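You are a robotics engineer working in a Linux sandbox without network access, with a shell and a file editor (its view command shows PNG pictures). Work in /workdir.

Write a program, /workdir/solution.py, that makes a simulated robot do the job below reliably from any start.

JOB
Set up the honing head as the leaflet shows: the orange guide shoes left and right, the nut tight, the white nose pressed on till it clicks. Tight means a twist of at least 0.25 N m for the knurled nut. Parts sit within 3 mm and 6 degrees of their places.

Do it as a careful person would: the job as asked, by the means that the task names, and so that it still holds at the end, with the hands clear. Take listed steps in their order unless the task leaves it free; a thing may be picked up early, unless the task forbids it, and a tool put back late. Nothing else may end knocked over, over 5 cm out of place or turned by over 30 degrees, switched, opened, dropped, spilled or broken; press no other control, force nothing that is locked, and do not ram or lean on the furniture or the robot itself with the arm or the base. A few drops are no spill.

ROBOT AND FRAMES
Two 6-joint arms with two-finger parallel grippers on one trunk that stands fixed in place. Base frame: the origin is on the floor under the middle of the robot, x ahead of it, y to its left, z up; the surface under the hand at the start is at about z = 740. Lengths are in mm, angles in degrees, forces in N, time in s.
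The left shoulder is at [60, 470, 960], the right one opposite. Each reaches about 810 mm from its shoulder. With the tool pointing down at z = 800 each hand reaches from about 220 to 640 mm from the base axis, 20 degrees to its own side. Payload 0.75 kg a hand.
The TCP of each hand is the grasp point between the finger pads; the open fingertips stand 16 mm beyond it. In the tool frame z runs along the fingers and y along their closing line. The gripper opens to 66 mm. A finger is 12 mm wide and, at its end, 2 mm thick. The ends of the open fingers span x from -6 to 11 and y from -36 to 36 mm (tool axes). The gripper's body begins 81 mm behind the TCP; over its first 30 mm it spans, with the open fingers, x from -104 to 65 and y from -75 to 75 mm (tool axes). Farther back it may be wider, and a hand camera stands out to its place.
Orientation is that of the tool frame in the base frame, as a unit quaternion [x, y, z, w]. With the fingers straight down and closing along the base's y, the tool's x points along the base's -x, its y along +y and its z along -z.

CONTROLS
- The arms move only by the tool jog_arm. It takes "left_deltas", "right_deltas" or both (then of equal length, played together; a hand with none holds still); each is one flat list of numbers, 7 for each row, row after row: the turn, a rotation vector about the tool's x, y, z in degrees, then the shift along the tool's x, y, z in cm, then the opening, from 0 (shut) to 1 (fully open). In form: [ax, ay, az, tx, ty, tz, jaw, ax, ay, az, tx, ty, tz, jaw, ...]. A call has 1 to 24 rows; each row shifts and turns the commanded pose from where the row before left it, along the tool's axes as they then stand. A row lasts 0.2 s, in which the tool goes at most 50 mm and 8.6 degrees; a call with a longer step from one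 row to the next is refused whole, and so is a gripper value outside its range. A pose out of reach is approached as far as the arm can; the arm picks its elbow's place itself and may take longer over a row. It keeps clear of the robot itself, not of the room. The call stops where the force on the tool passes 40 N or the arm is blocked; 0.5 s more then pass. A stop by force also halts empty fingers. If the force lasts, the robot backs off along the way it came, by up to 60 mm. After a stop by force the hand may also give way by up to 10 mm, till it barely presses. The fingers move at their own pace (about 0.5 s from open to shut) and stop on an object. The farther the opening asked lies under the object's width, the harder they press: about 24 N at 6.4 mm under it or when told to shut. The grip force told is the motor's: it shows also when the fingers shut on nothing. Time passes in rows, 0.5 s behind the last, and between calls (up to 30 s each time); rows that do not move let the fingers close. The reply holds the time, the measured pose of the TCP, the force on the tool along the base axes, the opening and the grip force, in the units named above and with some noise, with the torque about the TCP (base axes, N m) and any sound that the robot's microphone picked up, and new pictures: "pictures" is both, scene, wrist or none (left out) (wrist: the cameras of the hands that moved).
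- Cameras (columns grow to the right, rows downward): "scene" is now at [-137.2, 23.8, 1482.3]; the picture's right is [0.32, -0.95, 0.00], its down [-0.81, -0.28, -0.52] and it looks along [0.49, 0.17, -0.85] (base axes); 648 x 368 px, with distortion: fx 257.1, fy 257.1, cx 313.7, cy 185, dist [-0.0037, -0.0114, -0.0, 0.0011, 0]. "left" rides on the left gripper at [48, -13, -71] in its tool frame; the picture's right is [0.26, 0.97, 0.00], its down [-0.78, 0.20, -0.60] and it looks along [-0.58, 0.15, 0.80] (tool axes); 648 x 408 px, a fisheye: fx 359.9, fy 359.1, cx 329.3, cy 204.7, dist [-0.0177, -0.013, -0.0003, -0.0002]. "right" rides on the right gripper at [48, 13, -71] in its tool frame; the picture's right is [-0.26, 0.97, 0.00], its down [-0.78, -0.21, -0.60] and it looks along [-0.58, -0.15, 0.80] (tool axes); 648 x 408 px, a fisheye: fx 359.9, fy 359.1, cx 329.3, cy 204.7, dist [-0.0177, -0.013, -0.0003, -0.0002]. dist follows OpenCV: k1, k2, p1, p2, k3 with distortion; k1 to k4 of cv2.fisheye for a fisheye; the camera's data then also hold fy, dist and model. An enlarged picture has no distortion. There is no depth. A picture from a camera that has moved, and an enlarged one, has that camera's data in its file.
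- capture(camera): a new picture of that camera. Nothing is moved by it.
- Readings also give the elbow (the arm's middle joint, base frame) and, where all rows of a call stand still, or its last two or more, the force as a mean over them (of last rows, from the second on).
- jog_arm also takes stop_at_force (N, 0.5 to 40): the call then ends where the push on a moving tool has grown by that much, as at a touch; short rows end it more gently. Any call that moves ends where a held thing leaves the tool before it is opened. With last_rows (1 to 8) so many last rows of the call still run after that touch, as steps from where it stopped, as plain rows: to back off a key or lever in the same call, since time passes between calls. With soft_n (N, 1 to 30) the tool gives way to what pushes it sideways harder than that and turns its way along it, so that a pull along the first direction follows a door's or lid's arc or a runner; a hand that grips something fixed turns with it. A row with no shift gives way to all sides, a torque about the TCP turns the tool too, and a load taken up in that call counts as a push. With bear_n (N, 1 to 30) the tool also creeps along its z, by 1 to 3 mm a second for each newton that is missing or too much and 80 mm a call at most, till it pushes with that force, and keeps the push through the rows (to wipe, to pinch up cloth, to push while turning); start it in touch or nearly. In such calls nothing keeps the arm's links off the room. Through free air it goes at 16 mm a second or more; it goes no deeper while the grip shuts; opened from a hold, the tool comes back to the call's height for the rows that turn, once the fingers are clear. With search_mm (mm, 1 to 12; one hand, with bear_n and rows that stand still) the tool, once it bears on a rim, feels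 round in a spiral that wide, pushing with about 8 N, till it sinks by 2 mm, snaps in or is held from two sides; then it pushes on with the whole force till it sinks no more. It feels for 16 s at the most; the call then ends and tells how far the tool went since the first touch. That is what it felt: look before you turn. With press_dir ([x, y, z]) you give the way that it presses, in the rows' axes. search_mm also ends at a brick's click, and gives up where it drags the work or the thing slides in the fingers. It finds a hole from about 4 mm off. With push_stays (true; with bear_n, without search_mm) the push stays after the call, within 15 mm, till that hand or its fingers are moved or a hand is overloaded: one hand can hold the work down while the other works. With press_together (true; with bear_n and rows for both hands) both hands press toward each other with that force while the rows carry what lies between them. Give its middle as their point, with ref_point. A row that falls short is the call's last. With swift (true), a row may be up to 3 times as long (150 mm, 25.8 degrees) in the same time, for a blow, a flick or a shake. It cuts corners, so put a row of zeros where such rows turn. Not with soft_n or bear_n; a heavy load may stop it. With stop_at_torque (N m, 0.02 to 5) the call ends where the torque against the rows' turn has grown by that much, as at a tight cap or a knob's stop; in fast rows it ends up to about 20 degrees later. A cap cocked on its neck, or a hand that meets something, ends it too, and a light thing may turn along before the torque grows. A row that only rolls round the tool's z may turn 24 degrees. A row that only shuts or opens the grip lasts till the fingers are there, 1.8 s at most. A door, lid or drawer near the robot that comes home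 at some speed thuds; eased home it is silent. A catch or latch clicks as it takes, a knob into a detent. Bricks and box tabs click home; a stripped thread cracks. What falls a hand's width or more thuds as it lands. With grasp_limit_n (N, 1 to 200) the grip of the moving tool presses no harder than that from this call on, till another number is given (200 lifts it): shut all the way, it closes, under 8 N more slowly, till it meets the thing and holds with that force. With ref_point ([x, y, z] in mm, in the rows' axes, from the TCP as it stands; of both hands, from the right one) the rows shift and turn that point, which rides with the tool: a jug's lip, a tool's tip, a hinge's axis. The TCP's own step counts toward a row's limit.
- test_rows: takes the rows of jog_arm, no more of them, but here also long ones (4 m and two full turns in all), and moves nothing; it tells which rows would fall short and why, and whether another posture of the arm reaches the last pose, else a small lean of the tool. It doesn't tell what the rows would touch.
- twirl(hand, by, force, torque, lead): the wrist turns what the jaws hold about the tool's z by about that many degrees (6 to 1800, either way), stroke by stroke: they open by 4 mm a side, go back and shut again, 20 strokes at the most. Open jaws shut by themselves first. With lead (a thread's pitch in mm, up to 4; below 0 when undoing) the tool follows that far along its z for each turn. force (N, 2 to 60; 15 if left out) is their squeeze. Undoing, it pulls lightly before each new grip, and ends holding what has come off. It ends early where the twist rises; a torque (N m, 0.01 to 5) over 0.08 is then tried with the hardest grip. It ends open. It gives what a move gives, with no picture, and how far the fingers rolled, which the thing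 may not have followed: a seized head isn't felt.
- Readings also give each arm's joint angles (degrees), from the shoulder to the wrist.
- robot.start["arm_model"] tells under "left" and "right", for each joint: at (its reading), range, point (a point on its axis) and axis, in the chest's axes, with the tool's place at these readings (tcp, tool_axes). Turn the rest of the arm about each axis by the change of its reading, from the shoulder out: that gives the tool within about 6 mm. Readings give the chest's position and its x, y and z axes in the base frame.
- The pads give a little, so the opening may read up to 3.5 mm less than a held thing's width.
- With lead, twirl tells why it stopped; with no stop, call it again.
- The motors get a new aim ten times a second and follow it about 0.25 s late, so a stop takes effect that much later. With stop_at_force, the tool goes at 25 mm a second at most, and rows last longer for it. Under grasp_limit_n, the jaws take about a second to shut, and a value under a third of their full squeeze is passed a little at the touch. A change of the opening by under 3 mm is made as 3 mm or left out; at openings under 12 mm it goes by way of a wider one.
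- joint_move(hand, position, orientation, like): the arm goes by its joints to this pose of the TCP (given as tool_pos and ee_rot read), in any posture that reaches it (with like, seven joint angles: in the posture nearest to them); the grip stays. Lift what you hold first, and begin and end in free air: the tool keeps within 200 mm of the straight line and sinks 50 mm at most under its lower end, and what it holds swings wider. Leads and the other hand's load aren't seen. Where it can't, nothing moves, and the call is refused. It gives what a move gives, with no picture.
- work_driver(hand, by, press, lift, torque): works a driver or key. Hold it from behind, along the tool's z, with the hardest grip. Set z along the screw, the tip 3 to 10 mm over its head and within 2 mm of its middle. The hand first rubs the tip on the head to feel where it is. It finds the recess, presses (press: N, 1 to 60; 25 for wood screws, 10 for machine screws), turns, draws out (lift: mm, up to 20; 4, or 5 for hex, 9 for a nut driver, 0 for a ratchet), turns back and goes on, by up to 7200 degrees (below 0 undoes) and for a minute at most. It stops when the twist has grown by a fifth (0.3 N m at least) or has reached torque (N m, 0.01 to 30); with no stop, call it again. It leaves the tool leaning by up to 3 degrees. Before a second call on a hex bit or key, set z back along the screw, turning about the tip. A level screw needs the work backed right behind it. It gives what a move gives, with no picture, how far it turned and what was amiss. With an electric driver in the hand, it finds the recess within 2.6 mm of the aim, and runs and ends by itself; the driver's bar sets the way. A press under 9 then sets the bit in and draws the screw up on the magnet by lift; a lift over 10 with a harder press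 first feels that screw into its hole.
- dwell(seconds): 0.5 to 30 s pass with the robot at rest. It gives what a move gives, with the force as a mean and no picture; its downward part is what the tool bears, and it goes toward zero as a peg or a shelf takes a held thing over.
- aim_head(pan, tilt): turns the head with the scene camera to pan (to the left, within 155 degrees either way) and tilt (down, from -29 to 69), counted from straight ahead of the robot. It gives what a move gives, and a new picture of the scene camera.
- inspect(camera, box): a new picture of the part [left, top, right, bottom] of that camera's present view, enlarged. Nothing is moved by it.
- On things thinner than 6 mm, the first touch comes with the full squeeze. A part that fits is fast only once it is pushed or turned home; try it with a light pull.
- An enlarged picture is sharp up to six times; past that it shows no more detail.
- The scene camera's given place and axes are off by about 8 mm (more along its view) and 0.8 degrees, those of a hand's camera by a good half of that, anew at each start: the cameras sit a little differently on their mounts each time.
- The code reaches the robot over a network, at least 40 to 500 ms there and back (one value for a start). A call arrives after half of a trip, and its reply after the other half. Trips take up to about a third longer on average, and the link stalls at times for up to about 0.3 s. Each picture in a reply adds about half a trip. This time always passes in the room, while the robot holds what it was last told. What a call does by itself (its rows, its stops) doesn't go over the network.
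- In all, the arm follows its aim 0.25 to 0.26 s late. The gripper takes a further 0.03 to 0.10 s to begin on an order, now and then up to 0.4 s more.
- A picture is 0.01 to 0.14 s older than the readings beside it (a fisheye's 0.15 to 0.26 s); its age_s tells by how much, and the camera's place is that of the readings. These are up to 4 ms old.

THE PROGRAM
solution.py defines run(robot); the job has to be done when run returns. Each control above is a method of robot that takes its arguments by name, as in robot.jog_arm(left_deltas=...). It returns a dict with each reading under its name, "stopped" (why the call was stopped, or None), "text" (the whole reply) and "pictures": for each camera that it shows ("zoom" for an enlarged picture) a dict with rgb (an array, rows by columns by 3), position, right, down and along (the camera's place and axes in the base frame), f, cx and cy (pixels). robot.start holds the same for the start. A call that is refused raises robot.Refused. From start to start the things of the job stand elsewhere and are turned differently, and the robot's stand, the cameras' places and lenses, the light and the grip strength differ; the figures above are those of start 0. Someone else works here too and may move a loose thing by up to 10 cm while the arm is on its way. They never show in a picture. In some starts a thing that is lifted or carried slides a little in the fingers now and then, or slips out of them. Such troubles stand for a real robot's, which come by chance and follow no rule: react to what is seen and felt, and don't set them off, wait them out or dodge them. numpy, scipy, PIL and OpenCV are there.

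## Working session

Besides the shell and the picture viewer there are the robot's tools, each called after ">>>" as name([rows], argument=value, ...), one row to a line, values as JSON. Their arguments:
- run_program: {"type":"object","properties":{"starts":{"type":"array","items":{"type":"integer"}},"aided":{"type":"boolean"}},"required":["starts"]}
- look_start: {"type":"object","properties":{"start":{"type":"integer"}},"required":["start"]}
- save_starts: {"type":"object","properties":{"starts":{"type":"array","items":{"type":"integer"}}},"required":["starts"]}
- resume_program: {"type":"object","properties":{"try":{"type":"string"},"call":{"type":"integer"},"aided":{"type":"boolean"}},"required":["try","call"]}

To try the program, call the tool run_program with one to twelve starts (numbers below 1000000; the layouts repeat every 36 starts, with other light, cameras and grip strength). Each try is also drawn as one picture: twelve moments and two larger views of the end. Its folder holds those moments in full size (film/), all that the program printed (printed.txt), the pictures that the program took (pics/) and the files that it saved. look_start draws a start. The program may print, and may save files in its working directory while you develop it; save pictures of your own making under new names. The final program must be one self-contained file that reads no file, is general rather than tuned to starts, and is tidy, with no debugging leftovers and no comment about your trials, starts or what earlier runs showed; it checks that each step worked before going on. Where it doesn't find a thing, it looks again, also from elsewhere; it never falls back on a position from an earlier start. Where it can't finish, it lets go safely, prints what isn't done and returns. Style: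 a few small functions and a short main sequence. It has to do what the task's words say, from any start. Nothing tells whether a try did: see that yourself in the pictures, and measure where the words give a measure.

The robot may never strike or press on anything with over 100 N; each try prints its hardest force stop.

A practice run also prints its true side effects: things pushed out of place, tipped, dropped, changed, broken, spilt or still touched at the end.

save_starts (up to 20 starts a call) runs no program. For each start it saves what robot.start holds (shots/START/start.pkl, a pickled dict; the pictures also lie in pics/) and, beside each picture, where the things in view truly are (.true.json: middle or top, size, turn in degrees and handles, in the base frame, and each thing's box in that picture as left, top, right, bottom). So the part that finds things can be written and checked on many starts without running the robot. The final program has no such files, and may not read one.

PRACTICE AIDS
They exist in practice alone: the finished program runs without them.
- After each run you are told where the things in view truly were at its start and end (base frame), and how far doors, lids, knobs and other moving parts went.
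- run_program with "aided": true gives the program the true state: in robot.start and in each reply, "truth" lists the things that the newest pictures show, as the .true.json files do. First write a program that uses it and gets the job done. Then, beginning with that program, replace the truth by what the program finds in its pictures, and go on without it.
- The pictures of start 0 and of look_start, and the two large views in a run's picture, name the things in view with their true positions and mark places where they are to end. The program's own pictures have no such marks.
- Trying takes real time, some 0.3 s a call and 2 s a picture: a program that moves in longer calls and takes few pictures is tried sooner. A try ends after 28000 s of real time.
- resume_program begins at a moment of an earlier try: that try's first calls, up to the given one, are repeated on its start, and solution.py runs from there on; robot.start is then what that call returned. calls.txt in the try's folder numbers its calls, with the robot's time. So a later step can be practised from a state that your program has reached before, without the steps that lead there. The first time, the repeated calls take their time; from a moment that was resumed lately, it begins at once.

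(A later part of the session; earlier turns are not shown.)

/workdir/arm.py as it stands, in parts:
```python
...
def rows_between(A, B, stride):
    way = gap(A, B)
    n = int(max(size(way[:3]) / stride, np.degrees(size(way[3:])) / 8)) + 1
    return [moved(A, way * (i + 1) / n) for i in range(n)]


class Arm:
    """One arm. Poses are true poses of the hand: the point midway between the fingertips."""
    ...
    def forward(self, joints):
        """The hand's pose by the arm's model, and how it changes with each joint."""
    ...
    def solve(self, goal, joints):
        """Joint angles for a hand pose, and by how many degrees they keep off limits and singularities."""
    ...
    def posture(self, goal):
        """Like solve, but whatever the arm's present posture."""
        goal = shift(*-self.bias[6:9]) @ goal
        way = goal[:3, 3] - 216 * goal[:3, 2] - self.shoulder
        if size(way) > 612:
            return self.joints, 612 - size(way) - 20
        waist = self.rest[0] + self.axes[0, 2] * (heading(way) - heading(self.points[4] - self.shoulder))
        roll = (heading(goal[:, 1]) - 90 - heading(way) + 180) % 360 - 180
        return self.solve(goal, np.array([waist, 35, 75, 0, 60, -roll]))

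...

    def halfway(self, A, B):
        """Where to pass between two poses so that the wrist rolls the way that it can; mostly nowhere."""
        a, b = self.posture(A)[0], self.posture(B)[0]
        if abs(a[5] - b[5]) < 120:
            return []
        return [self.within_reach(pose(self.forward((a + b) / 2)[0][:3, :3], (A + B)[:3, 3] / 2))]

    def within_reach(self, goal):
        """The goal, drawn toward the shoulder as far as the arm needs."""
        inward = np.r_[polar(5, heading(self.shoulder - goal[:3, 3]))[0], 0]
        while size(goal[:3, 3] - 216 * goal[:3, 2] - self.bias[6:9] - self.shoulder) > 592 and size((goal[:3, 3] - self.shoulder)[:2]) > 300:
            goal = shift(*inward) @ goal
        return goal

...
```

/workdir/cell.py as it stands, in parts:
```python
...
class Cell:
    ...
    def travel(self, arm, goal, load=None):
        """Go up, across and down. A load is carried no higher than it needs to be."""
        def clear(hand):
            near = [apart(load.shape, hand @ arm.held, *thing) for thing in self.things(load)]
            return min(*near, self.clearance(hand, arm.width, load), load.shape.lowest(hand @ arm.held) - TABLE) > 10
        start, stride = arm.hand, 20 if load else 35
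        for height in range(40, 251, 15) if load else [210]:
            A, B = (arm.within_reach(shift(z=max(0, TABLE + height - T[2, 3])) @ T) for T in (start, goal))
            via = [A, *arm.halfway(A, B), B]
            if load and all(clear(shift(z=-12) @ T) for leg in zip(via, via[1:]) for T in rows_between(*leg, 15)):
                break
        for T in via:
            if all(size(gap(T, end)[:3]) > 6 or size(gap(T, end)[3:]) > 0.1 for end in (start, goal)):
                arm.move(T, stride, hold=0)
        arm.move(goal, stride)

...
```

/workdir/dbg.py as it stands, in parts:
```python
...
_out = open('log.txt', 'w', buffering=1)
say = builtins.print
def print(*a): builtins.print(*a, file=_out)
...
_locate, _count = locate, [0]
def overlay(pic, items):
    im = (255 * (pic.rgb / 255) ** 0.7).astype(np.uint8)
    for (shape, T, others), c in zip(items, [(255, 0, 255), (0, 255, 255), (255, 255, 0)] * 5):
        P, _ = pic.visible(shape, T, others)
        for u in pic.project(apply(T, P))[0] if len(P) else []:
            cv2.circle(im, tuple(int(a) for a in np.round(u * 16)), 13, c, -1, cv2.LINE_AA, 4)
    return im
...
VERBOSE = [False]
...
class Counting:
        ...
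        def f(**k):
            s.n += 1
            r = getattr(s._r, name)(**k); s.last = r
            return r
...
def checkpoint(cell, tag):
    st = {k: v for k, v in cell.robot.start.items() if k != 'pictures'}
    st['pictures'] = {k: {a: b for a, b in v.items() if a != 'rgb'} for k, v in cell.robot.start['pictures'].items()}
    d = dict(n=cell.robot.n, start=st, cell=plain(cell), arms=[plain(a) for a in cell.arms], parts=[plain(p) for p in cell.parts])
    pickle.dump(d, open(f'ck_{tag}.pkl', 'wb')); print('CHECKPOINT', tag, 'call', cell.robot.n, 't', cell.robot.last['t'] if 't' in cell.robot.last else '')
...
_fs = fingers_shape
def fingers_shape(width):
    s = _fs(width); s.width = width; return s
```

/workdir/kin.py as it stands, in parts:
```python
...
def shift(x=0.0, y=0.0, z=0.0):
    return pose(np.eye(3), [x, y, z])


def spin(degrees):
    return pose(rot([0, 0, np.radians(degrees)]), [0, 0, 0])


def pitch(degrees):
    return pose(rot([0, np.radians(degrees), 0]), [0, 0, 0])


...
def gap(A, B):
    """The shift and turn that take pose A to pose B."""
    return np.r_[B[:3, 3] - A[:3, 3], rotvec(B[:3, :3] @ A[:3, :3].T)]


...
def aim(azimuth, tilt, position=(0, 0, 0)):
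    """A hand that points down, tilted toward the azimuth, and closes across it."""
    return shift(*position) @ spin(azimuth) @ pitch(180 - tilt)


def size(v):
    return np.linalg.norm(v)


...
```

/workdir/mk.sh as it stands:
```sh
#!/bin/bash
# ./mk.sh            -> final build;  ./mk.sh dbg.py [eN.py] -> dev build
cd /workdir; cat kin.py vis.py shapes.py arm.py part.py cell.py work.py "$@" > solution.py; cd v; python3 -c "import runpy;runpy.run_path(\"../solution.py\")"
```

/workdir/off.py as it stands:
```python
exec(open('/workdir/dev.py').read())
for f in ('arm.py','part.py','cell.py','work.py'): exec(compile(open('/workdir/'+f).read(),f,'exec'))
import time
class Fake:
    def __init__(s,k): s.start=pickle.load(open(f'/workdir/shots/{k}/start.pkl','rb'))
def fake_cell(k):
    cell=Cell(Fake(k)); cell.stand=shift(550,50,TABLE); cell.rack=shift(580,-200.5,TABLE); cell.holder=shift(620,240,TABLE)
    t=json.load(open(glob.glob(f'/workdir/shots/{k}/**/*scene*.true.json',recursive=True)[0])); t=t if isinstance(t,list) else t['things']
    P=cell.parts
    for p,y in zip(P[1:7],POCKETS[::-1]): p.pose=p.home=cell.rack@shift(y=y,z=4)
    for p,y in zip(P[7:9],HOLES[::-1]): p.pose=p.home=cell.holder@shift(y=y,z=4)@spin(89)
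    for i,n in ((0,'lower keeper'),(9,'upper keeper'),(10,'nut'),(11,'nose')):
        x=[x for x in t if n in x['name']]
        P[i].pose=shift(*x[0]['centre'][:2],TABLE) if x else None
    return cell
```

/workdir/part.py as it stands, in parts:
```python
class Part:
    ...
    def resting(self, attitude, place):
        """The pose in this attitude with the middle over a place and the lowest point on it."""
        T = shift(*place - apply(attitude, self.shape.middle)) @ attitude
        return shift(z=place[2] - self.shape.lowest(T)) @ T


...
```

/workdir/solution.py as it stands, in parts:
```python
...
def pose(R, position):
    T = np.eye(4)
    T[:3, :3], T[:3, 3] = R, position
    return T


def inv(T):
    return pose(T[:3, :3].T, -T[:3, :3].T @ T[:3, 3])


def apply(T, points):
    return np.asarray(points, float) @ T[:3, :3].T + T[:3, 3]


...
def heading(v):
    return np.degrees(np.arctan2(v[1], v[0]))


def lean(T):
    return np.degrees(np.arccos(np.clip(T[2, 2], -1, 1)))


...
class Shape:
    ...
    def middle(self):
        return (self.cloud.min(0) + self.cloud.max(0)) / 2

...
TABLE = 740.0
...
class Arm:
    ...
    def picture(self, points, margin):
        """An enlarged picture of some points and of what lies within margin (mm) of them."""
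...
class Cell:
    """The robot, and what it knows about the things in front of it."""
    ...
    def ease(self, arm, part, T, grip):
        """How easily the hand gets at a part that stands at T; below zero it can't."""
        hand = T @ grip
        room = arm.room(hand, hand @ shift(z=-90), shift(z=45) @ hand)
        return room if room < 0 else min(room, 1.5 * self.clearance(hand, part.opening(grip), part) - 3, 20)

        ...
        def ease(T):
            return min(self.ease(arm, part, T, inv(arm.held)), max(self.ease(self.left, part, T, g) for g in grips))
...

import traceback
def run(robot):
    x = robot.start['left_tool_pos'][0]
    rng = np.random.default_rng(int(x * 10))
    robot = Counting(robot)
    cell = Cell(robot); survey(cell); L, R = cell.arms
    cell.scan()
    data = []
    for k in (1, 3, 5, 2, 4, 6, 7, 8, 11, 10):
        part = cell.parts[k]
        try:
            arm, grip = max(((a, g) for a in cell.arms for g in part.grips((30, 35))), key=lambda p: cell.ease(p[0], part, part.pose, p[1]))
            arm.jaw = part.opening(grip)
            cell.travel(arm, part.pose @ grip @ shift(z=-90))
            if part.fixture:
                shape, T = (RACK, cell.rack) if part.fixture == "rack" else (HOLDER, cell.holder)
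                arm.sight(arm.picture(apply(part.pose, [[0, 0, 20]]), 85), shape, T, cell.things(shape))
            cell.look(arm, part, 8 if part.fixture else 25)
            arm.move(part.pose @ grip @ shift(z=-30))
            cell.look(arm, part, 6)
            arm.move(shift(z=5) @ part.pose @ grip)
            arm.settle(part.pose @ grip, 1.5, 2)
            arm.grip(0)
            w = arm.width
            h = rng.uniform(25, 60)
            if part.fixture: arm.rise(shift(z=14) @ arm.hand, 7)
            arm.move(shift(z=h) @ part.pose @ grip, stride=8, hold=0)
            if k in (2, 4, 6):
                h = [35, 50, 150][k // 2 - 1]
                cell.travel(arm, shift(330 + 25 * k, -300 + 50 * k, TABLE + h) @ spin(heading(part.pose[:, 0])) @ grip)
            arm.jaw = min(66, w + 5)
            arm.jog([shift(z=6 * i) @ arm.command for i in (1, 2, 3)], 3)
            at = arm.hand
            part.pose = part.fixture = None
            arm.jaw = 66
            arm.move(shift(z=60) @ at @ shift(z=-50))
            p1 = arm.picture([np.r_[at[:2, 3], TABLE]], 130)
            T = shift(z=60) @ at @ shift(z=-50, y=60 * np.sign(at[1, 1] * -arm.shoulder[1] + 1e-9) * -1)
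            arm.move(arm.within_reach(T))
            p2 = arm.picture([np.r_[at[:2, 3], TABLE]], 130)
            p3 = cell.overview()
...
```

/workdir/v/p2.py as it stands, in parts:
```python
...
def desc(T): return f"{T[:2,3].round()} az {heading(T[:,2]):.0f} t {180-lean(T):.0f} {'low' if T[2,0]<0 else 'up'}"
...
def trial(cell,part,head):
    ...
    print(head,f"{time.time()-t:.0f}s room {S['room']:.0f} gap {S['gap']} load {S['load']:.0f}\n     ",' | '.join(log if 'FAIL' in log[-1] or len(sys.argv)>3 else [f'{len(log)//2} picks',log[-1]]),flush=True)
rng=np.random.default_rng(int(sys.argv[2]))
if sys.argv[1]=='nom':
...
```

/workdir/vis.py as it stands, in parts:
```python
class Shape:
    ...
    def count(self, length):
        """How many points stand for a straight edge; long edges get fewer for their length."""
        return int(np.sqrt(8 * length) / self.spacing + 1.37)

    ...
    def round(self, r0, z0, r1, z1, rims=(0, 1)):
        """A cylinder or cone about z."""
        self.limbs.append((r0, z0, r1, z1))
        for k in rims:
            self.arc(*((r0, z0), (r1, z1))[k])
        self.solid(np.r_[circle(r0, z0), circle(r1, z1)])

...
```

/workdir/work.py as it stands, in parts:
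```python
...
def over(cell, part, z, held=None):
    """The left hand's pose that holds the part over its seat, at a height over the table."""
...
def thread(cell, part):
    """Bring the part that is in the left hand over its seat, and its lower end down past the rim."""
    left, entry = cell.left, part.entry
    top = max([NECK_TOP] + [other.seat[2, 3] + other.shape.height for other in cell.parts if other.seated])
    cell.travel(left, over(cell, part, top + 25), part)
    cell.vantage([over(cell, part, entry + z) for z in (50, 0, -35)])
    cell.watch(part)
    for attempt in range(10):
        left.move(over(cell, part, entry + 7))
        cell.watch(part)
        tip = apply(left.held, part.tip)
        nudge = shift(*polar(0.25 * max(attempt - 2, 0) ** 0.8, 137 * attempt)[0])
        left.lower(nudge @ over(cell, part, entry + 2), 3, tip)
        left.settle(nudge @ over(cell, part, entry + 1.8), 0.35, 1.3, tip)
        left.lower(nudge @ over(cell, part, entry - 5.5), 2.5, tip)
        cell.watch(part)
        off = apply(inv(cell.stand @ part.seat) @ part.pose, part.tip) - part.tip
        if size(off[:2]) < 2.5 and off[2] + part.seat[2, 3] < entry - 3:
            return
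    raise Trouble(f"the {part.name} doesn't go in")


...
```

```bash
cd /workdir; sed -i 's/        if abs(a\[5\] - b\[5\]) < 120:/        if abs(a[5] - b[5]) < 120 and size(gap(A, B)[3:]) < 2:/' arm.py; (timeout 540 python3 v/p2.py 40 3 > v/o3.txt 2>&1 ) & timeout 540 python3 v/p2.py 40 2 > v/o2.txt 2>&1; wait; cat v/o2.txt v/o3.txt | paste - - | grep -c . ; cat v/o2.txt v/o3.txt | paste - - | grep -E "FAIL|room -|gap \((-|[0-2],)|load (-|[0-9]\s)|Error| [4-9] picks"; cat v/o2.txt v/o3.txt | grep -oE " [0-9]+s room" | tr -d 'a-z\n'
```

```text
80
stone [ 652. -177.] lean 90 yaw -67 near 32 12s room 0 gap (0, 'right', '[ 653. -177.] az 23 t 30 up', 753) load 17	      3 picks | v [ 463. -102.] az 60 t 25 low carry 97
stone [ 618. -106.] lean 90 yaw 93 near 9 4s room 6 gap (-1, 'right', '[ 619. -106.] az 3 t 30 low', 744) load 17	      3 picks | v [ 462. -102.] az 60 t 25 low carry 96
feed cone [345.  22.] lean 90 yaw 55 near 35 3s room 19 gap (12, 'left', '[328.  25.] az -129 t 45 low', 787) load 23	      pick l [344.  21.] az -125 t 45 low g45 e15 | put 0 [305.  30.] az -135 t 45 up | pick l [305.  30.] az -105 t 30 low g30 e20 | FAIL the left hand can't reach [314.  52. 963.]
stone [632. -83.] lean 90 yaw -118 near 15 11s room 1 gap (0, 'right', '[633. -81.] az 62 t 35 low', 744) load 19	      3 picks | v [ 450. -123.] az 60 t 25 low carry 52
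stone [472.   9.] lean 90 yaw -13 near 4 5s room 8 gap (8, 'left', '[473.   9.] az -13 t 45 low', 745) load 24	      pick l [473.   9.] az -13 t 45 low g45 e9 | put 0 [306.  51.] az -75 t 45 up | pick l [307.  49.] az -75 t 30 low g30 e8 | FAIL the left hand can't reach [301.  70. 961.]
feed cone [674. 196.] lean 90 yaw 112 near 11 1s room 99 gap (99,) load 99	      FAIL the hands can't get at the feed cone
feed cone [658. 210.] lean 90 yaw -127 near 1 1s room 99 gap (99,) load 99	      FAIL the hands can't get at the feed cone
feed cone [663. 259.] lean 90 yaw 95 near 7 5s room 7 gap (-3, 'left', '[661. 280.] az -72 t 52 low', 758) load 14	      2 picks | v [ 462. -102.] az 60 t 25 low carry 122
spring [373. -15.] lean 90 yaw -176 near 15 8s room 22 gap (7, 'left', '[305.  30.] az -135 t 45 up', 762) load 25	      pick l [374. -16.] az -25 t 29 low g65 e20 | put 90 [353.  54.] az -120 t 25 low | pick l [355.  54.] az -120 t 45 low g45 e14 | put 0 [305.  30.] az -135 t 45 up | pick l [305.  30.] az -105 t 30 low g30 e20 | FAIL the left hand can't reach [314.  52. 963.]
 12  5  4  1  3  2  6  7  7  2  9  5  2  6  3  2  2  4  3  3  14  1  1  11  6  5  4  10  7  5  6  1  4  7  1  3  1  3  4  1  7  1  2  3  3  6  3  9  6  6  8  2  2  5  1  2  3  6  8  14  5  5  3  5  8  4  8  2  5  6  8  4  2  8  4  9  12  6  15  3 
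```

```bash
cd /workdir; cat > v/t.py <<'E'
exec(open('/workdir/off.py').read())
cell=fake_cell(0); R=cell.left
A=aim(-105,30,[305,30,950]); B=aim(-40,30,[550,50,951])
print(R.posture(A),R.posture(B)); via=[A,*R.halfway(A,B),B]; q=R.posture(A)[0]
for leg in zip(via,via[1:]):
    for T in rows_between(*leg,35): q,r=R.solve(T,q); print(T[:3,3].round(),q.round(),round(r))
print(R.posture(aim(45,-45,[305,30,792])), R.posture(aim(-135,-45,[305,30,792])), R.posture(aim(-135,-45,[305,30,950])))
E
python3 v/t.py
```

```text
(array([ 51.06,  17.62,  89.79,  28.65,  57.35, -66.41]), np.float64(49.3517481970499)) (array([40.71, 40.3 , 51.81, -0.42, 57.94,  0.79]), np.float64(29.697181735238665))
[332.  32. 950.] [ 49.  19.  88.  27.  55. -61.] 47
[359.  34. 950.] [ 48.  20.  86.  25.  54. -54.] 46
[387.  37. 950.] [ 46.  21.  84.  22.  52. -47.] 44
[414.  39. 950.] [ 45.  23.  81.  19.  51. -40.] 43
[441.  41. 951.] [ 44.  26.  77.  16.  51. -32.] 43
[468.  43. 951.] [ 43.  28.  73.  12.  51. -24.] 42
[496.  46. 951.] [ 42.  32.  67.   8.  52. -16.] 38
[523.  48. 951.] [41. 35. 60.  4. 54. -7.] 35
[550.  50. 951.] [41. 40. 52. -0. 58.  1.] 30
(array([43.06, 44.33, 84.88, 51.49, 64.65, 58.93]), np.float64(25.671303972107992)) (array([ 76.09,  59.76,  53.04, -37.39,  93.62, -52.33]), np.float64(10.236322547994135)) (array([ 76.09,  49.16,  42.71, -40.16, 110.02, -65.67]), np.float64(15.984655315250109))
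```

```bash
cd /workdir; python3 - <<'E'
s=open('v/p2.py').read()
s=s[:s.index("rng=np.random")]+'''
_m=Arm.move
def move(s,g,*a,**k):
    print('   move',desc(g),g[2,3].round(),s.joints.round()); return _m(s,g,*a,**k)
Arm.move=move
cell=fake_cell(0); i=8
for p in cell.parts[:i]: p.pose=cell.stand@p.seat; p.seated=True
part=cell.parts[i]; part.pose=part.resting(spin(55)@pitch(90),np.r_[345,22,TABLE])
cell.parts[10].pose=shift(400,-50,TABLE); cell.parts[11].pose=shift(400,30,TABLE)
trial(cell,part,'')
'''
open('v/t.py','w').write(s)
E
python3 v/t.py 1 1 1 | tail -22
```

```text
   move [285.   1.] az -135 t 46 low 806.0 [  48.   40.   93.   61.   50. -114.]
   move [279.   5.] az -150 t 45 up 816.0 [ 47.  44.  83.  53.  64. -28.]
   move [279.   5.] az -150 t 45 up 801.0 [48. 48. 71. 45. 78. 61.]
   move [279.   5.] az -150 t 45 up 791.0 [48. 50. 71. 45. 76. 59.]
   move [279.   5.] az -150 t 45 up 803.0 [48. 51. 71. 46. 76. 59.]
   move [279.   5.] az -150 t 45 up 843.0 [48. 50. 71. 45. 77. 60.]
   move [279.   5.] az -150 t 45 up 950.0 [48. 46. 71. 45. 80. 63.]
   move [286.  27.] az -141 t 49 up 950.0 [48. 38. 64. 44. 90. 73.]
   move [292.  48.] az -105 t 30 low 950.0 [44. 32. 77. 49. 83. 18.]
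   move [292.  48.] az -105 t 30 low 870.0 [ 51.  14.  96.  29.  56. -68.]
   move [285.  22.] az -105 t 30 low 823.0 [ 51.  20. 103.  35.  44. -77.]
   move [280.   5.] az -105 t 30 low 802.0 [ 54.  28. 101.  39.  38. -79.]
   move [280.   5.] az -105 t 30 low 801.0 [ 56.  32.  98.  40.  36. -79.]
   move [280.   5.] az -105 t 30 low 792.0 [ 56.  32.  98.  40.  36. -79.]
   move [280.   5.] az -105 t 30 low 792.0 [ 56.  33.  98.  41.  35. -81.]
   move [280.   5.] az -105 t 30 low 827.0 [ 56.  33.  98.  41.  35. -81.]
   move [280.   5.] az -105 t 30 low 885.0 [ 56.  29.  97.  37.  39. -76.]
   move [550.  50.] az -40 t 30 low 951.0 [ 56.  23.  94.  32.  46. -68.]
   move [ 456. -113.] az 60 t 25 low 967.0 [  8. -23. 131.  -0.  72.  -2.]
   move [ 462. -102.] az 60 t 25 low 940.0 [ 39.  19.  82.  11.  56. -26.]
 7s room 19 gap (12, 'left', '[290.  -2.] az -120 t 45 low', 747) load 21
      pick l [345.  21.] az -81 t 21 low g75 e20 | put 90 [280. -21.] az -120 t 15 low | pick l [290.  -2.] az -120 t 45 low g45 e15 | put 0 [279.   5.] az -150 t 45 up | pick l [280.   5.] az -105 t 30 low g30 e20 | v [ 463. -102.] az 60 t 25 low carry 49
```

```bash
cd /workdir; python3 - <<'E'
def sub(f,a,b):
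    s=open(f).read(); assert s.count(a)==1,(f,a,s.count(a)); open(f,'w').write(s.replace(a,b))
s=open('arm.py').read()
a=s.index('    def halfway('); b=s.index('    def within_reach(')
s=s[:a]+'''    def detour(self, A, B):
        """Poses to pass on a wide turn from A to B, so that each joint goes the way that it can."""
        a, b = self.posture(A)[0], self.posture(B)[0]
        if np.abs(a - b).max() < 100 and size(gap(A, B)[3:]) < 1.8:
            return []
        poses = [(self.forward(a + t * (b - a))[0], A[2, 3] + t * (B[2, 3] - A[2, 3])) for t in (0.25, 0.5, 0.75)]
        return [self.within_reach(shift(z=z - T[2, 3]) @ T) for T, z in poses]

'''+s[b:]
open('arm.py','w').write(s)
sub('cell.py','''            A, B = (arm.within_reach(shift(z=max(0, TABLE + height - T[2, 3])) @ T) for T in (start, goal))
            via = [A, *arm.halfway(A, B), B]
''','''            A, B = (arm.within_reach(shift(z=max(lift, TABLE + height - T[2, 3])) @ T)
                    for T, lift in ((start, 0), (goal, 15 if load else 0)))
            via = [A, *arm.detour(A, B), B]
''')
sub('work.py',"over(cell, part, top + 25), part)","over(cell, part, top + 20), part)")
E
sed -i 's/top+25/top+20/' v/p2.py
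(timeout 570 python3 v/p2.py 50 3 > v/o3.txt 2>&1 ) & (python3 v/p2.py nom 0 > v/o1.txt; timeout 540 python3 v/p2.py 45 2 > v/o2.txt 2>&1); wait; cat v/o1.txt | paste - - | cut -c1-200; cat v/o2.txt v/o3.txt | paste - - | grep -c . ; cat v/o2.txt v/o3.txt | paste - - | grep -E "FAIL|room -|gap \((-|[0-2],)|load (-|[0-9]\s)|Error| [4-9] picks"
```

```text
0 black ring 1s room 22 gap (19, 'left', '[550.  50.] az -40 t 30 low', 898) load 20	      1 picks | v [ 463. -102.] az 60 t 25 low carry 0
0 guide shoe 1s room 13 gap (17, 'right', '[ 574. -313.] az -0 t 25 low', 792) load 16	      2 picks | v [ 462. -102.] az 60 t 25 low carry 97
0 guide shoe 1s room 8 gap (17, 'right', '[ 574. -268.] az -0 t 25 low', 792) load 10	      2 picks | v [ 498. -143.] az 75 t 25 low carry 53
0 stone 1s room 8 gap (17, 'right', '[ 574. -223.] az -0 t 25 low', 792) load 13	      2 picks | v [ 462. -102.] az 60 t 25 low carry 53
0 stone 1s room 12 gap (17, 'right', '[ 574. -178.] az -0 t 25 low', 792) load 18	      2 picks | v [ 462. -102.] az 60 t 25 low carry 53
0 stone 1s room 20 gap (17, 'right', '[ 574. -133.] az 0 t 25 low', 792) load 20	      2 picks | v [ 462. -102.] az 60 t 25 low carry 53
0 stone 1s room 17 gap (23, 'right', '[574. -88.] az 0 t 35 low', 792) load 21	      2 picks | v [ 450. -123.] az 60 t 25 low carry 53
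0 spring 0s room 19 gap (8, 'left', '[620. 262.] az -31 t 30 low', 782) load 21	      1 picks | v [ 462. -102.] az 60 t 25 low carry 0
0 feed cone 1s room 25 gap (18, 'left', '[620. 218.] az -46 t 30 low', 796) load 19	      1 picks | v [ 462. -102.] az 60 t 25 low carry 0
0 red ring 1s room 27 gap (22, 'left', '[550.  50.] az -40 t 30 low', 923) load 20	      1 picks | v [ 462. -102.] az 60 t 25 low carry 0
0 nut 4s room 21 gap (20, 'left', '[550.  50.] az -40 t 30 low', 924) load 20	      2 picks | v [ 462. -102.] az 60 t 25 low carry 40
0 nose 4s room 22 gap (22, 'left', '[550.  50.] az -40 t 30 low', 927) load 19	      2 picks | v [ 462. -102.] az 60 t 25 low carry 40
95
stone [ 652. -177.] lean 90 yaw -67 near 32 12s room 0 gap (0, 'right', '[ 653. -177.] az 23 t 30 up', 753) load 15	      3 picks | v [ 462. -102.] az 60 t 25 low carry 112
stone [ 618. -106.] lean 90 yaw 93 near 9 4s room 6 gap (-1, 'right', '[ 619. -106.] az 3 t 30 low', 744) load 18	      3 picks | v [ 463. -102.] az 60 t 25 low carry 96
feed cone [345.  22.] lean 90 yaw 55 near 35 3s room 19 gap (12, 'left', '[344.  21.] az -125 t 45 low', 747) load 25	      pick l [344.  21.] az -125 t 45 low g45 e15 | put 0 [305.  30.] az -135 t 45 up | pick l [305.  30.] az -105 t 30 low g30 e20 | FAIL the left hand can't reach [314.  46. 963.]
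stone [632. -83.] lean 90 yaw -118 near 15 11s room 1 gap (0, 'right', '[633. -81.] az 62 t 35 low', 744) load 21	      3 picks | v [ 450. -123.] az 60 t 25 low carry 51
stone [472.   9.] lean 90 yaw -13 near 4 5s room 8 gap (8, 'left', '[473.   9.] az -13 t 45 low', 745) load 25	      pick l [473.   9.] az -13 t 45 low g45 e9 | put 0 [306.  51.] az -75 t 45 up | pick l [307.  49.] az -75 t 30 low g30 e8 | FAIL the left hand can't reach [299.  66. 961.]
feed cone [674. 196.] lean 90 yaw 112 near 11 1s room 99 gap (99,) load 99	      FAIL the hands can't get at the feed cone
spring [663. 213.] lean 90 yaw -111 near 9 0s room 99 gap (99,) load 99	      FAIL the hands can't get at the spring
feed cone [580. 184.] lean 90 yaw 73 near 4 8s room 18 gap (2, 'left', '[581. 183.] az -63 t 21 low', 747) load 19	      3 picks | v [ 462. -102.] az 60 t 25 low carry 49
feed cone [658. 210.] lean 90 yaw -127 near 1 1s room 99 gap (99,) load 99	      FAIL the hands can't get at the feed cone
feed cone [663. 259.] lean 90 yaw 95 near 7 4s room 7 gap (-3, 'left', '[661. 280.] az -72 t 52 low', 758) load 14	      2 picks | v [ 462. -102.] az 60 t 25 low carry 167
spring [373. -15.] lean 90 yaw -176 near 15 9s room 22 gap (7, 'left', '[305.  30.] az -135 t 45 up', 762) load 25	      pick l [374. -16.] az -25 t 29 low g65 e20 | put 90 [353.  54.] az -120 t 25 low | pick l [355.  54.] az -120 t 45 low g45 e14 | put 0 [305.  30.] az -135 t 45 up | pick l [305.  30.] az -105 t 30 low g30 e20 | FAIL the left hand can't reach [314.  47. 963.]
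guide shoe [ 697. -276.] lean 90 yaw 109 near 36 0s room 99 gap (99,) load 99	      FAIL the hands can't get at the guide shoe
stone [473. -33.] lean 90 yaw 150 near 21 2s room 9 gap (8, 'left', '[356. -47.] az -75 t 55 up', 787) load 25	      pick l [458. -25.] az -30 t 35 low g55 e17 | put 0 [356. -47.] az -75 t 55 up | pick l [355. -45.] az -75 t 25 low g25 e20 | FAIL the left hand can't reach [341. -38. 959.]
spring [625. 309.] lean 90 yaw -168 near 12 9s room 5 gap (2, 'left', '[626. 308.] az -78 t 15 up', 745) load 17	      3 picks | v [ 463. -102.] az 60 t 25 low carry 80
```

```bash
cd /workdir; cat > v/t.py <<'E'
exec(open('/workdir/off.py').read())
cell=fake_cell(0); R=cell.left
for A,G in ((aim(45,-45,[305,30,950]),aim(-105,30,[305,30,792])),(aim(105,-55,[356,-47,950]),aim(-75,25,[355,-45,789]))):
  G=G@shift(z=-90); B=shift(z=950-G[2,3])@G; A=R.within_reach(A)
  print(R.posture(A),R.posture(B)); via=[A,*R.detour(A,B),B]; q=R.posture(A)[0]
  for leg in zip(via,via[1:]):
    for T in rows_between(*leg,35): q,r=R.solve(T,q)
    print(T[:3,3].round(),q.round(),round(r))
E
python3 v/t.py
```

```text
(array([  44.19,   29.82,   75.48,   41.18,   81.21, -175.  ]), np.float64(-388.35051583379834)) (array([ 45.96,  13.15,  96.4 ,  30.37,  57.86, -72.66]), np.float64(49.863191018521015))
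[310.  42. 950.] [  45.   25.   80.   38.   76. -149.] 26
[313.  51. 950.] [  45.   21.   86.   36.   70. -124.] 49
[315.  62. 950.] [ 46.  17.  91.  33.  64. -98.] 53
[317.  73. 950.] [ 46.  13.  96.  30.  58. -73.] 50
(array([  54.26,   21.07,   98.22,   66.36,   18.42, -175.  ]), np.float64(-307.9935450559915)) (array([ 56.22,  24.36,  77.57,   9.58,  54.68, -22.75]), np.float64(45.640750224938756))
[336. -54. 950.] [  55.   22.   93.   53.   27. -138.] 19
[326. -49. 950.] [ 55.  23.  88.  38.  36. -99.] 28
[329. -33. 950.] [ 56.  23.  83.  24.  46. -61.] 38
[345.  -8. 950.] [ 56.  24.  78.  10.  55. -23.] 46
```

```bash
cd /workdir; sed -i 's/np.array(\[waist, 35, 75, 0, 60, -roll\])/np.array([waist, 35, 75, 0, 60, -roll * self.axes[0, 2]])/' arm.py; python3 v/t.py | grep array
(timeout 570 python3 v/p2.py 60 3 > v/o3.txt 2>&1 ) & (python3 v/p2.py nom 0 1 > v/o1.txt; timeout 540 python3 v/p2.py 55 2 > v/o2.txt 2>&1); wait; cat v/o1.txt | paste - - | cut -c1-250 | head -7; cat v/o2.txt v/o3.txt | paste - - | grep -c . ; cat v/o2.txt v/o3.txt | paste - - | grep -E "FAIL|room -|gap \((-|[0-2],)|load (-|[0-9]\s)|Error| [4-9] picks" | cut -c1-300
```

```text
(array([43.06, 29.32, 78.34, 46.1 , 78.96, 75.95]), np.float64(40.675632255833435)) (array([ 45.96,  13.15,  96.4 ,  30.37,  57.87, -72.66]), np.float64(49.86636848729346))
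(array([ 54.08,  21.17,  97.95,  66.35,  18.63, 102.4 ]), np.float64(10.633689973180307)) (array([ 56.22,  24.36,  77.57,   9.58,  54.68, -22.75]), np.float64(45.64075848027005))
0 black ring 1s room 22 gap (19, 'left', '[550.  50.] az -40 t 30 low', 898) load 20	      pick l [451. 143.] az 0 t 30 low g30 e20 | v [ 463. -102.] az 60 t 25 low carry 0
0 guide shoe 1s room 13 gap (17, 'right', '[ 574. -313.] az -0 t 25 low', 792) load 16	      pick r [ 574. -313.] az 0 t 25 low g25 e20 | put 0 [385. -48.] az 150 t 25 low | pick l [380. -45.] az -120 t 25 low g25 e13 | v [ 462. -102.] az 60 t 25 low
0 guide shoe 1s room 8 gap (17, 'right', '[ 574. -268.] az -0 t 25 low', 792) load 10	      pick r [ 574. -268.] az 0 t 25 low g25 e20 | put 0 [374. -45.] az -0 t 25 low | pick l [380. -45.] az -90 t 35 low g35 e20 | v [ 498. -143.] az 75 t 25 low ca
0 stone 1s room 8 gap (17, 'right', '[ 574. -223.] az -0 t 25 low', 792) load 13	      pick r [ 574. -223.] az 0 t 25 low g25 e20 | put 0 [385. -48.] az 150 t 25 low | pick l [380. -45.] az -120 t 25 low g25 e13 | v [ 462. -102.] az 60 t 25 low carry
0 stone 1s room 12 gap (17, 'right', '[ 574. -178.] az -0 t 25 low', 792) load 18	      pick r [ 574. -178.] az 0 t 25 low g25 e20 | put 0 [380. -51.] az 90 t 25 low | pick l [380. -51.] az -90 t 30 low g30 e20 | v [ 462. -102.] az 60 t 25 low carry 
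0 stone 1s room 20 gap (17, 'right', '[ 574. -133.] az 0 t 25 low', 792) load 20	      pick r [ 574. -133.] az 0 t 25 low g25 e20 | put 0 [375. -42.] az -30 t 25 low | pick l [375. -42.] az -30 t 25 low g25 e20 | v [ 462. -102.] az 60 t 25 low carry 
0 stone 1s room 17 gap (23, 'right', '[574. -88.] az 0 t 35 low', 792) load 21	      pick r [574. -88.] az 0 t 35 low g35 e17 | put 0 [374. -45.] az 0 t 35 low | pick l [380. -45.] az -90 t 25 low g25 e20 | v [ 450. -123.] az 60 t 25 low carry 53
115
stone [ 652. -177.] lean 90 yaw -67 near 32 3s room 0 gap (0, 'right', '[ 653. -177.] az 23 t 30 up', 753) load 19	      3 picks | v [ 462. -102.] az 60 t 25 low carry 112
stone [ 618. -106.] lean 90 yaw 93 near 9 3s room 6 gap (-1, 'right', '[ 619. -106.] az 3 t 30 low', 744) load 18	      3 picks | v [ 463. -102.] az 60 t 25 low carry 96
stone [632. -83.] lean 90 yaw -118 near 15 10s room 1 gap (0, 'right', '[633. -81.] az 62 t 35 low', 744) load 21	      3 picks | v [ 450. -123.] az 60 t 25 low carry 51
feed cone [674. 196.] lean 90 yaw 112 near 11 1s room 99 gap (99,) load 99	      FAIL the hands can't get at the feed cone
spring [663. 213.] lean 90 yaw -111 near 9 0s room 99 gap (99,) load 99	      FAIL the hands can't get at the spring
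feed cone [658. 210.] lean 90 yaw -127 near 1 0s room 99 gap (99,) load 99	      FAIL the hands can't get at the feed cone
feed cone [663. 259.] lean 90 yaw 95 near 7 2s room 7 gap (-3, 'left', '[661. 280.] az -72 t 52 low', 758) load 14	      2 picks | v [ 462. -102.] az 60 t 25 low carry 197
guide shoe [ 697. -276.] lean 90 yaw 109 near 36 0s room 99 gap (99,) load 99	      FAIL the hands can't get at the guide shoe
spring [625. 309.] lean 90 yaw -168 near 12 9s room 11 gap (2, 'left', '[626. 308.] az -78 t 15 up', 745) load 19	      3 picks | v [ 463. -102.] az 60 t 25 low carry 65
stone [ 619. -146.] lean 90 yaw 125 near 0 0s room 99 gap (99,) load 99	      FAIL the hands can't get at the stone
feed cone [651. 186.] lean 90 yaw -128 near 6 0s room 99 gap (99,) load 99	      FAIL the hands can't get at the feed cone
```

```bash
cd /workdir; python3 - <<'E'
s=open('dbg.py').read()
s=s.replace("def fingers_shape(width):\n    s = _fs(width); s.width = width; return s\n","def fingers_shape(width):\n    s = _fs(width); s.width = width; return s\n")
s+='''
import traceback
def desc(T): return f"{T[:3,3].round(1)} az {heading(T[:,2]):.0f} t {180-lean(T):.0f} {'low' if T[2,0]<0 else 'up'}"
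CELL = [None]
def traced(f, before=None, after=None):
    def g(*a, **k):
        n = CELL[0].robot.n if CELL[0] else 0
        if before: print(f'>{f.__name__} #{n}', before(*a, **k))
        t = time.process_time()
        r = f(*a, **k)
        if after: print(f'<{f.__name__} #{CELL[0].robot.n}', after(r, *a, **k), f'{time.process_time() - t:.0f}s')
        return r
    return g
pick = traced(pick, lambda c, a, p, g: f"{p.name} {a.side} part {p.middle.round(1)} lean {lean(p.pose):.0f} hand {desc(p.pose @ g)} g{180 - lean(g):.0f} e{c.ease(a, p, p.pose, g):.0f}",
              lambda r, c, a, p, g: f"w {a.width} F {a.reply[a.side + '_grasp_force']} held {inv(a.held)[:3, 3]} {np.degrees(gap(g, inv(a.held))[3:])}")
free_place = traced(free_place, None, lambda T, c, a, p: f"{T[:3, 3].round()} lean {lean(T):.0f} hand {desc(T @ inv(a.held))}")
set_down = traced(set_down, None, lambda r, c, a, p: p.middle)
thread = traced(thread, lambda c, p: p.name, lambda r, c, p: '')
press = traced(press, lambda c, p, f: f"{p.name} {f}")
wrench = traced(wrench, None, lambda r, a, w: f"{r:.2f}")
Cell.height_over_seat = traced(Cell.height_over_seat, None, lambda r, c, p, arms: f"{p.name} {r} {gap(c.stand @ p.seat, p.pose)[:3]} lean {lean(p.pose):.1f}")
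def _w(r, c, p):
    g = gap(c.stand @ p.seat, p.pose); return f"{apply(inv(c.stand @ p.seat) @ p.pose, p.tip) - p.tip - [0, 0, p.entry - p.seat[2, 3]]} {np.degrees(g[3:5])}"
Cell.watch = traced(Cell.watch, None, _w)
Cell.find = traced(Cell.find, lambda c, p: f"{p.name} {p.middle}", lambda r, c, p: f"{r} {p.middle} lean {lean(p.pose):.0f}")
Cell.scan = traced(Cell.scan, None, lambda r, c, *a: [None if p.pose is None else p.pose[:2, 3].round().tolist() for p in c.parts if p.colour and not p.seated])
changes = traced(changes, None, lambda r, a, b: [p[:2].round().tolist() for p in r])
def _s(r, picture, part, place, others):
    _count[0] += 1; T = r[0]
    cv2.imwrite(f'S{_count[0]:03d}.jpg', overlay(picture, [(part.shape, T, others)])[..., ::-1], [1, 88])
    pickle.dump(dict(k=CELL[0].parts.index(part), place=place, home=part.home, T=T, pics=[dict(T=picture.T, k=picture.k, h=int(picture.rgb.sum()), cover=[(getattr(a, 'width', None), b) for a, b in picture.cover])],
                     others=[(next(k for k, v in globals().items() if v is a), b) for a, b in others]), open(f'S{_count[0]:03d}.pkl', 'wb'))
    return f"S{_count[0]} place {place.round()} sure {r[1]:.2f} at {apply(T, part.shape.middle).round()} lean {lean(T):.0f}"
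spot = traced(spot, None, _s)
_mount = mount
def mount(cell, part):
    print('MOUNT', part.name, cell.robot.n); _mount(cell, part); checkpoint(cell, f'done{cell.parts.index(part)}')
_cinit = Cell.__init__
def cinit(self, robot):
    CELL[0] = self; _cinit(self, robot)
Cell.__init__ = cinit
_run = run
def run(robot):
    VERBOSE[0] = True
    try: _run(Counting(robot))
    except Exception:
        print('CRASH', traceback.format_exc()); raise
    finally:
        _out.flush(); say(''.join(l for l in open('log.txt') if l.startswith(('At the', 'Giving', 'Not fitted', 'The honing', 'FORCED'))), 'calls', CELL[0].robot.n)
'''
open('dbg.py','w').write(s)
E
./mk.sh dbg.py && wc -l solution.py
```

```text
1673 solution.py
```

>>> run_program(starts=[0,5,7,9])

```text
start 0: the program ran to its end; ended at 1273 s after 631 calls; force stops 0; side effects: none; picture: runs/027_start0/film.png
truly, at the start (base frame, mm): lower keeper ring middle [451.0, 143.0, 745.0], turned -109.0 degrees; honing stone middle [580.0, -88.0, 774.0], turned -180.0 degrees; honing stone middle [580.0, -132.0, 774.0], turned -180.0 degrees; honing stone middle [580.0, -177.0, 774.0], turned -180.0 degrees; honing stone middle [580.0, -223.0, 774.0], turned -180.0 degrees; guide shoe middle [580.0, -268.0, 774.0], turned -180.0 degrees; guide shoe middle [580.0, -312.0, 774.0], turned -180.0 degrees; return spring middle [620.0, 262.0, 767.0], turned -90.0 degrees; feed cone middle [620.0, 218.0, 775.0], turned -90.0 degrees; upper keeper ring middle [488.0, 294.0, 745.0], turned -80.0 degrees; knurled nut middle [513.0, -113.0, 746.0], turned -67.0 degrees; pilot nose middle [461.0, -196.0, 753.0], turned -75.0 degrees
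truly, at the end (base frame, mm): lower keeper ring middle [550.0, 50.0, 785.0], turned -149.0 degrees; honing stone middle [620.0, -110.0, 757.0], turned -71.0 degrees; honing stone middle [580.0, -132.0, 774.0], turned -180.0 degrees; honing stone middle [580.0, -177.0, 774.0], turned -180.0 degrees; guide shoe middle [550.0, 27.0, 820.0], turned -89.0 degrees; guide shoe middle [550.0, 74.0, 820.0], turned 90.0 degrees; return spring middle [620.0, 262.0, 767.0], turned -90.0 degrees; feed cone middle [620.0, 218.0, 775.0], turned -90.0 degrees; upper keeper ring middle [488.0, 294.0, 745.0], turned -80.0 degrees; knurled nut middle [513.0, -113.0, 746.0], turned -67.0 degrees; pilot nose middle [461.0, -196.0, 753.0], turned -75.0 degrees
At the stone: the stone isn't where it was.
At the stone: stopped in row 4 (right hand): the held thing left the tool; the commanded pose is now the measured one.
At the stone: the hands can't get at the stone.
At the stone: the stone isn't where it was.
At the stone: the stone isn't where it was.
At the stone: the stone isn't where it was.
At the stone: the stone isn't where it was.
At the stone: the stone isn't where it was.
At the stone: the stone isn't where it was.
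Giving up: the stone can't be put in its place.
Not fitted: stone, stone, stone, spring, feed cone, red ring, nut, nose
 calls 631

start 5: the program ran to its end; ended at 826 s after 455 calls; force stops 0; side effects: none; picture: runs/027_start5/film.png
truly, at the start (base frame, mm): lower keeper ring middle [363.0, 111.0, 745.0], turned -87.0 degrees; honing stone middle [580.0, -88.0, 774.0], turned -180.0 degrees; honing stone middle [580.0, -132.0, 774.0], turned -180.0 degrees; honing stone middle [580.0, -177.0, 774.0], turned -180.0 degrees; honing stone middle [580.0, -223.0, 774.0], turned -180.0 degrees; guide shoe middle [580.0, -268.0, 774.0], turned -180.0 degrees; guide shoe middle [580.0, -312.0, 774.0], turned -180.0 degrees; return spring middle [620.0, 262.0, 767.0], turned -90.0 degrees; feed cone middle [620.0, 218.0, 775.0], turned -90.0 degrees; upper keeper ring middle [523.0, 334.0, 745.0], turned -93.0 degrees; knurled nut middle [394.0, 22.0, 746.0], turned -96.0 degrees; pilot nose middle [530.0, -252.0, 753.0], turned -60.0 degrees; leaflet middle [746.0, -118.0, 873.0], turned -78.0 degrees
truly, at the end (base frame, mm): lower keeper ring middle [550.0, 50.0, 785.0], turned -121.0 degrees; honing stone middle [580.0, -88.0, 774.0], turned -180.0 degrees; honing stone middle [580.0, -132.0, 774.0], turned -180.0 degrees; honing stone middle [580.0, -177.0, 774.0], turned -180.0 degrees; honing stone middle [580.0, -223.0, 774.0], turned -180.0 degrees; guide shoe middle [580.0, -268.0, 774.0], turned -180.0 degrees; guide shoe middle [318.0, -2.0, 749.0], turned -122.0 degrees; return spring middle [620.0, 262.0, 767.0], turned -90.0 degrees; feed cone middle [620.0, 218.0, 775.0], turned -90.0 degrees; upper keeper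 ring middle [523.0, 334.0, 745.0], turned -93.0 degrees; knurled nut middle [394.0, 22.0, 746.0], turned -96.0 degrees; pilot nose middle [530.0, -252.0, 753.0], turned -60.0 degrees
At the guide shoe: the left hand can't reach [551.  84. 921.].
At the guide shoe: the left hand can't reach [554.  69. 900.].
At the guide shoe: the guide shoe isn't where it was.
At the guide shoe: the guide shoe isn't where it was.
At the guide shoe: the guide shoe isn't where it was.
At the guide shoe: the guide shoe isn't where it was.
At the guide shoe: the guide shoe isn't where it was.
At the guide shoe: the guide shoe isn't where it was.
Giving up: the guide shoe can't be put in its place.
Not fitted: guide shoe, guide shoe, stone, stone, stone, stone, spring, feed cone, red ring, nut, nose
 calls 455

start 7: the program ran to its end; ended at 2299 s after 1407 calls; force stops 0; side effects: none; picture: runs/027_start7/film.png
truly, at the start (base frame, mm): lower keeper ring middle [413.0, 207.0, 745.0], turned -86.0 degrees; honing stone middle [580.0, -88.0, 774.0], turned -180.0 degrees; honing stone middle [580.0, -132.0, 774.0], turned -180.0 degrees; honing stone middle [580.0, -177.0, 774.0], turned -180.0 degrees; honing stone middle [580.0, -223.0, 774.0], turned -180.0 degrees; guide shoe middle [580.0, -268.0, 774.0], turned -180.0 degrees; guide shoe middle [580.0, -312.0, 774.0], turned -180.0 degrees; return spring middle [620.0, 262.0, 767.0], turned -90.0 degrees; feed cone middle [620.0, 218.0, 775.0], turned -90.0 degrees; upper keeper ring middle [539.0, 161.0, 745.0], turned -74.0 degrees; knurled nut middle [379.0, -19.0, 746.0], turned -93.0 degrees; pilot nose middle [445.0, -150.0, 753.0], turned -92.0 degrees
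truly, at the end (base frame, mm): lower keeper ring middle [550.0, 50.0, 785.0], turned -60.0 degrees; honing stone middle [570.0, 38.0, 820.0], turned -29.0 degrees; honing stone middle [529.0, 38.0, 820.0], turned -151.0 degrees; honing stone middle [530.0, 61.0, 820.0], turned 150.0 degrees; guide shoe middle [550.0, 73.0, 820.0], turned 90.0 degrees; guide shoe middle [550.0, 26.0, 820.0], turned -92.0 degrees; return spring middle [549.0, 50.0, 813.0], turned -97.0 degrees; feed cone middle [550.0, 50.0, 867.0], turned -81.0 degrees; upper keeper ring middle [551.0, 50.0, 856.0], turned -36.0 degrees; knurled nut middle [550.0, 50.0, 867.0], turned 172.0 degrees; pilot nose middle [550.0, 50.0, 897.0], turned -114.0 degrees
At the black ring: the black ring isn't where it was.
At the black ring: the black ring isn't seen on the stand.
At the stone: the stone isn't where it was.
At the stone: the stone isn't where it was.
At the stone: the stone isn't where it was.
The honing head is set up.
 calls 1407

start 9: the program ran to its end; ended at 3441 s after 1753 calls; force stops 0; side effects: none; picture: runs/027_start9/film.png
truly, at the start (base frame, mm): lower keeper ring middle [396.0, 163.0, 745.0], turned -123.0 degrees; honing stone middle [580.0, -88.0, 774.0], turned -180.0 degrees; honing stone middle [580.0, -132.0, 774.0], turned -180.0 degrees; honing stone middle [580.0, -177.0, 774.0], turned -180.0 degrees; honing stone middle [580.0, -223.0, 774.0], turned -180.0 degrees; guide shoe middle [580.0, -268.0, 774.0], turned -180.0 degrees; guide shoe middle [580.0, -312.0, 774.0], turned -180.0 degrees; return spring middle [620.0, 262.0, 767.0], turned -90.0 degrees; feed cone middle [620.0, 218.0, 775.0], turned -90.0 degrees; upper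 keeper ring middle [387.0, 297.0, 745.0], turned -88.0 degrees; knurled nut middle [367.0, -32.0, 746.0], turned -80.0 degrees; pilot nose middle [500.0, -76.0, 753.0], turned -92.0 degrees
truly, at the end (base frame, mm): lower keeper ring middle [550.0, 50.0, 785.0], turned -162.0 degrees; honing stone middle [530.0, 62.0, 820.0], turned 149.0 degrees; honing stone middle [529.0, 38.0, 820.0], turned -150.0 degrees; honing stone middle [570.0, 38.0, 820.0], turned -30.0 degrees; guide shoe middle [550.0, 74.0, 820.0], turned 90.0 degrees; guide shoe middle [550.0, 26.0, 820.0], turned -90.0 degrees; return spring middle [549.0, 50.0, 813.0], turned -81.0 degrees; feed cone middle [550.0, 50.0, 867.0], turned -80.0 degrees; upper keeper ring middle [550.0, 50.0, 856.0], turned -23.0 degrees; knurled nut middle [550.0, 50.0, 867.0], turned -159.0 degrees; pilot nose middle [550.0, 50.0, 897.0], turned -99.0 degrees
At the guide shoe: stopped in row 6 (left hand): the held thing left the tool; the commanded pose is now the measured one.
At the stone: stopped in row 9 (left hand): the held thing left the tool; the commanded pose is now the measured one.
At the stone: the stone isn't where it was.
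At the stone: the stone isn't seen on the stand.
At the stone: the stone isn't where it was.
At the stone: the stone isn't where it was.
At the stone: the stone isn't where it was.
At the stone: the stone isn't where it was.
At the stone: the stone isn't where it was.
At the stone: the stone isn't where it was.
At the stone: the stone isn't where it was.
At the stone: the stone isn't where it was.
The honing head is set up.
 calls 1753
```

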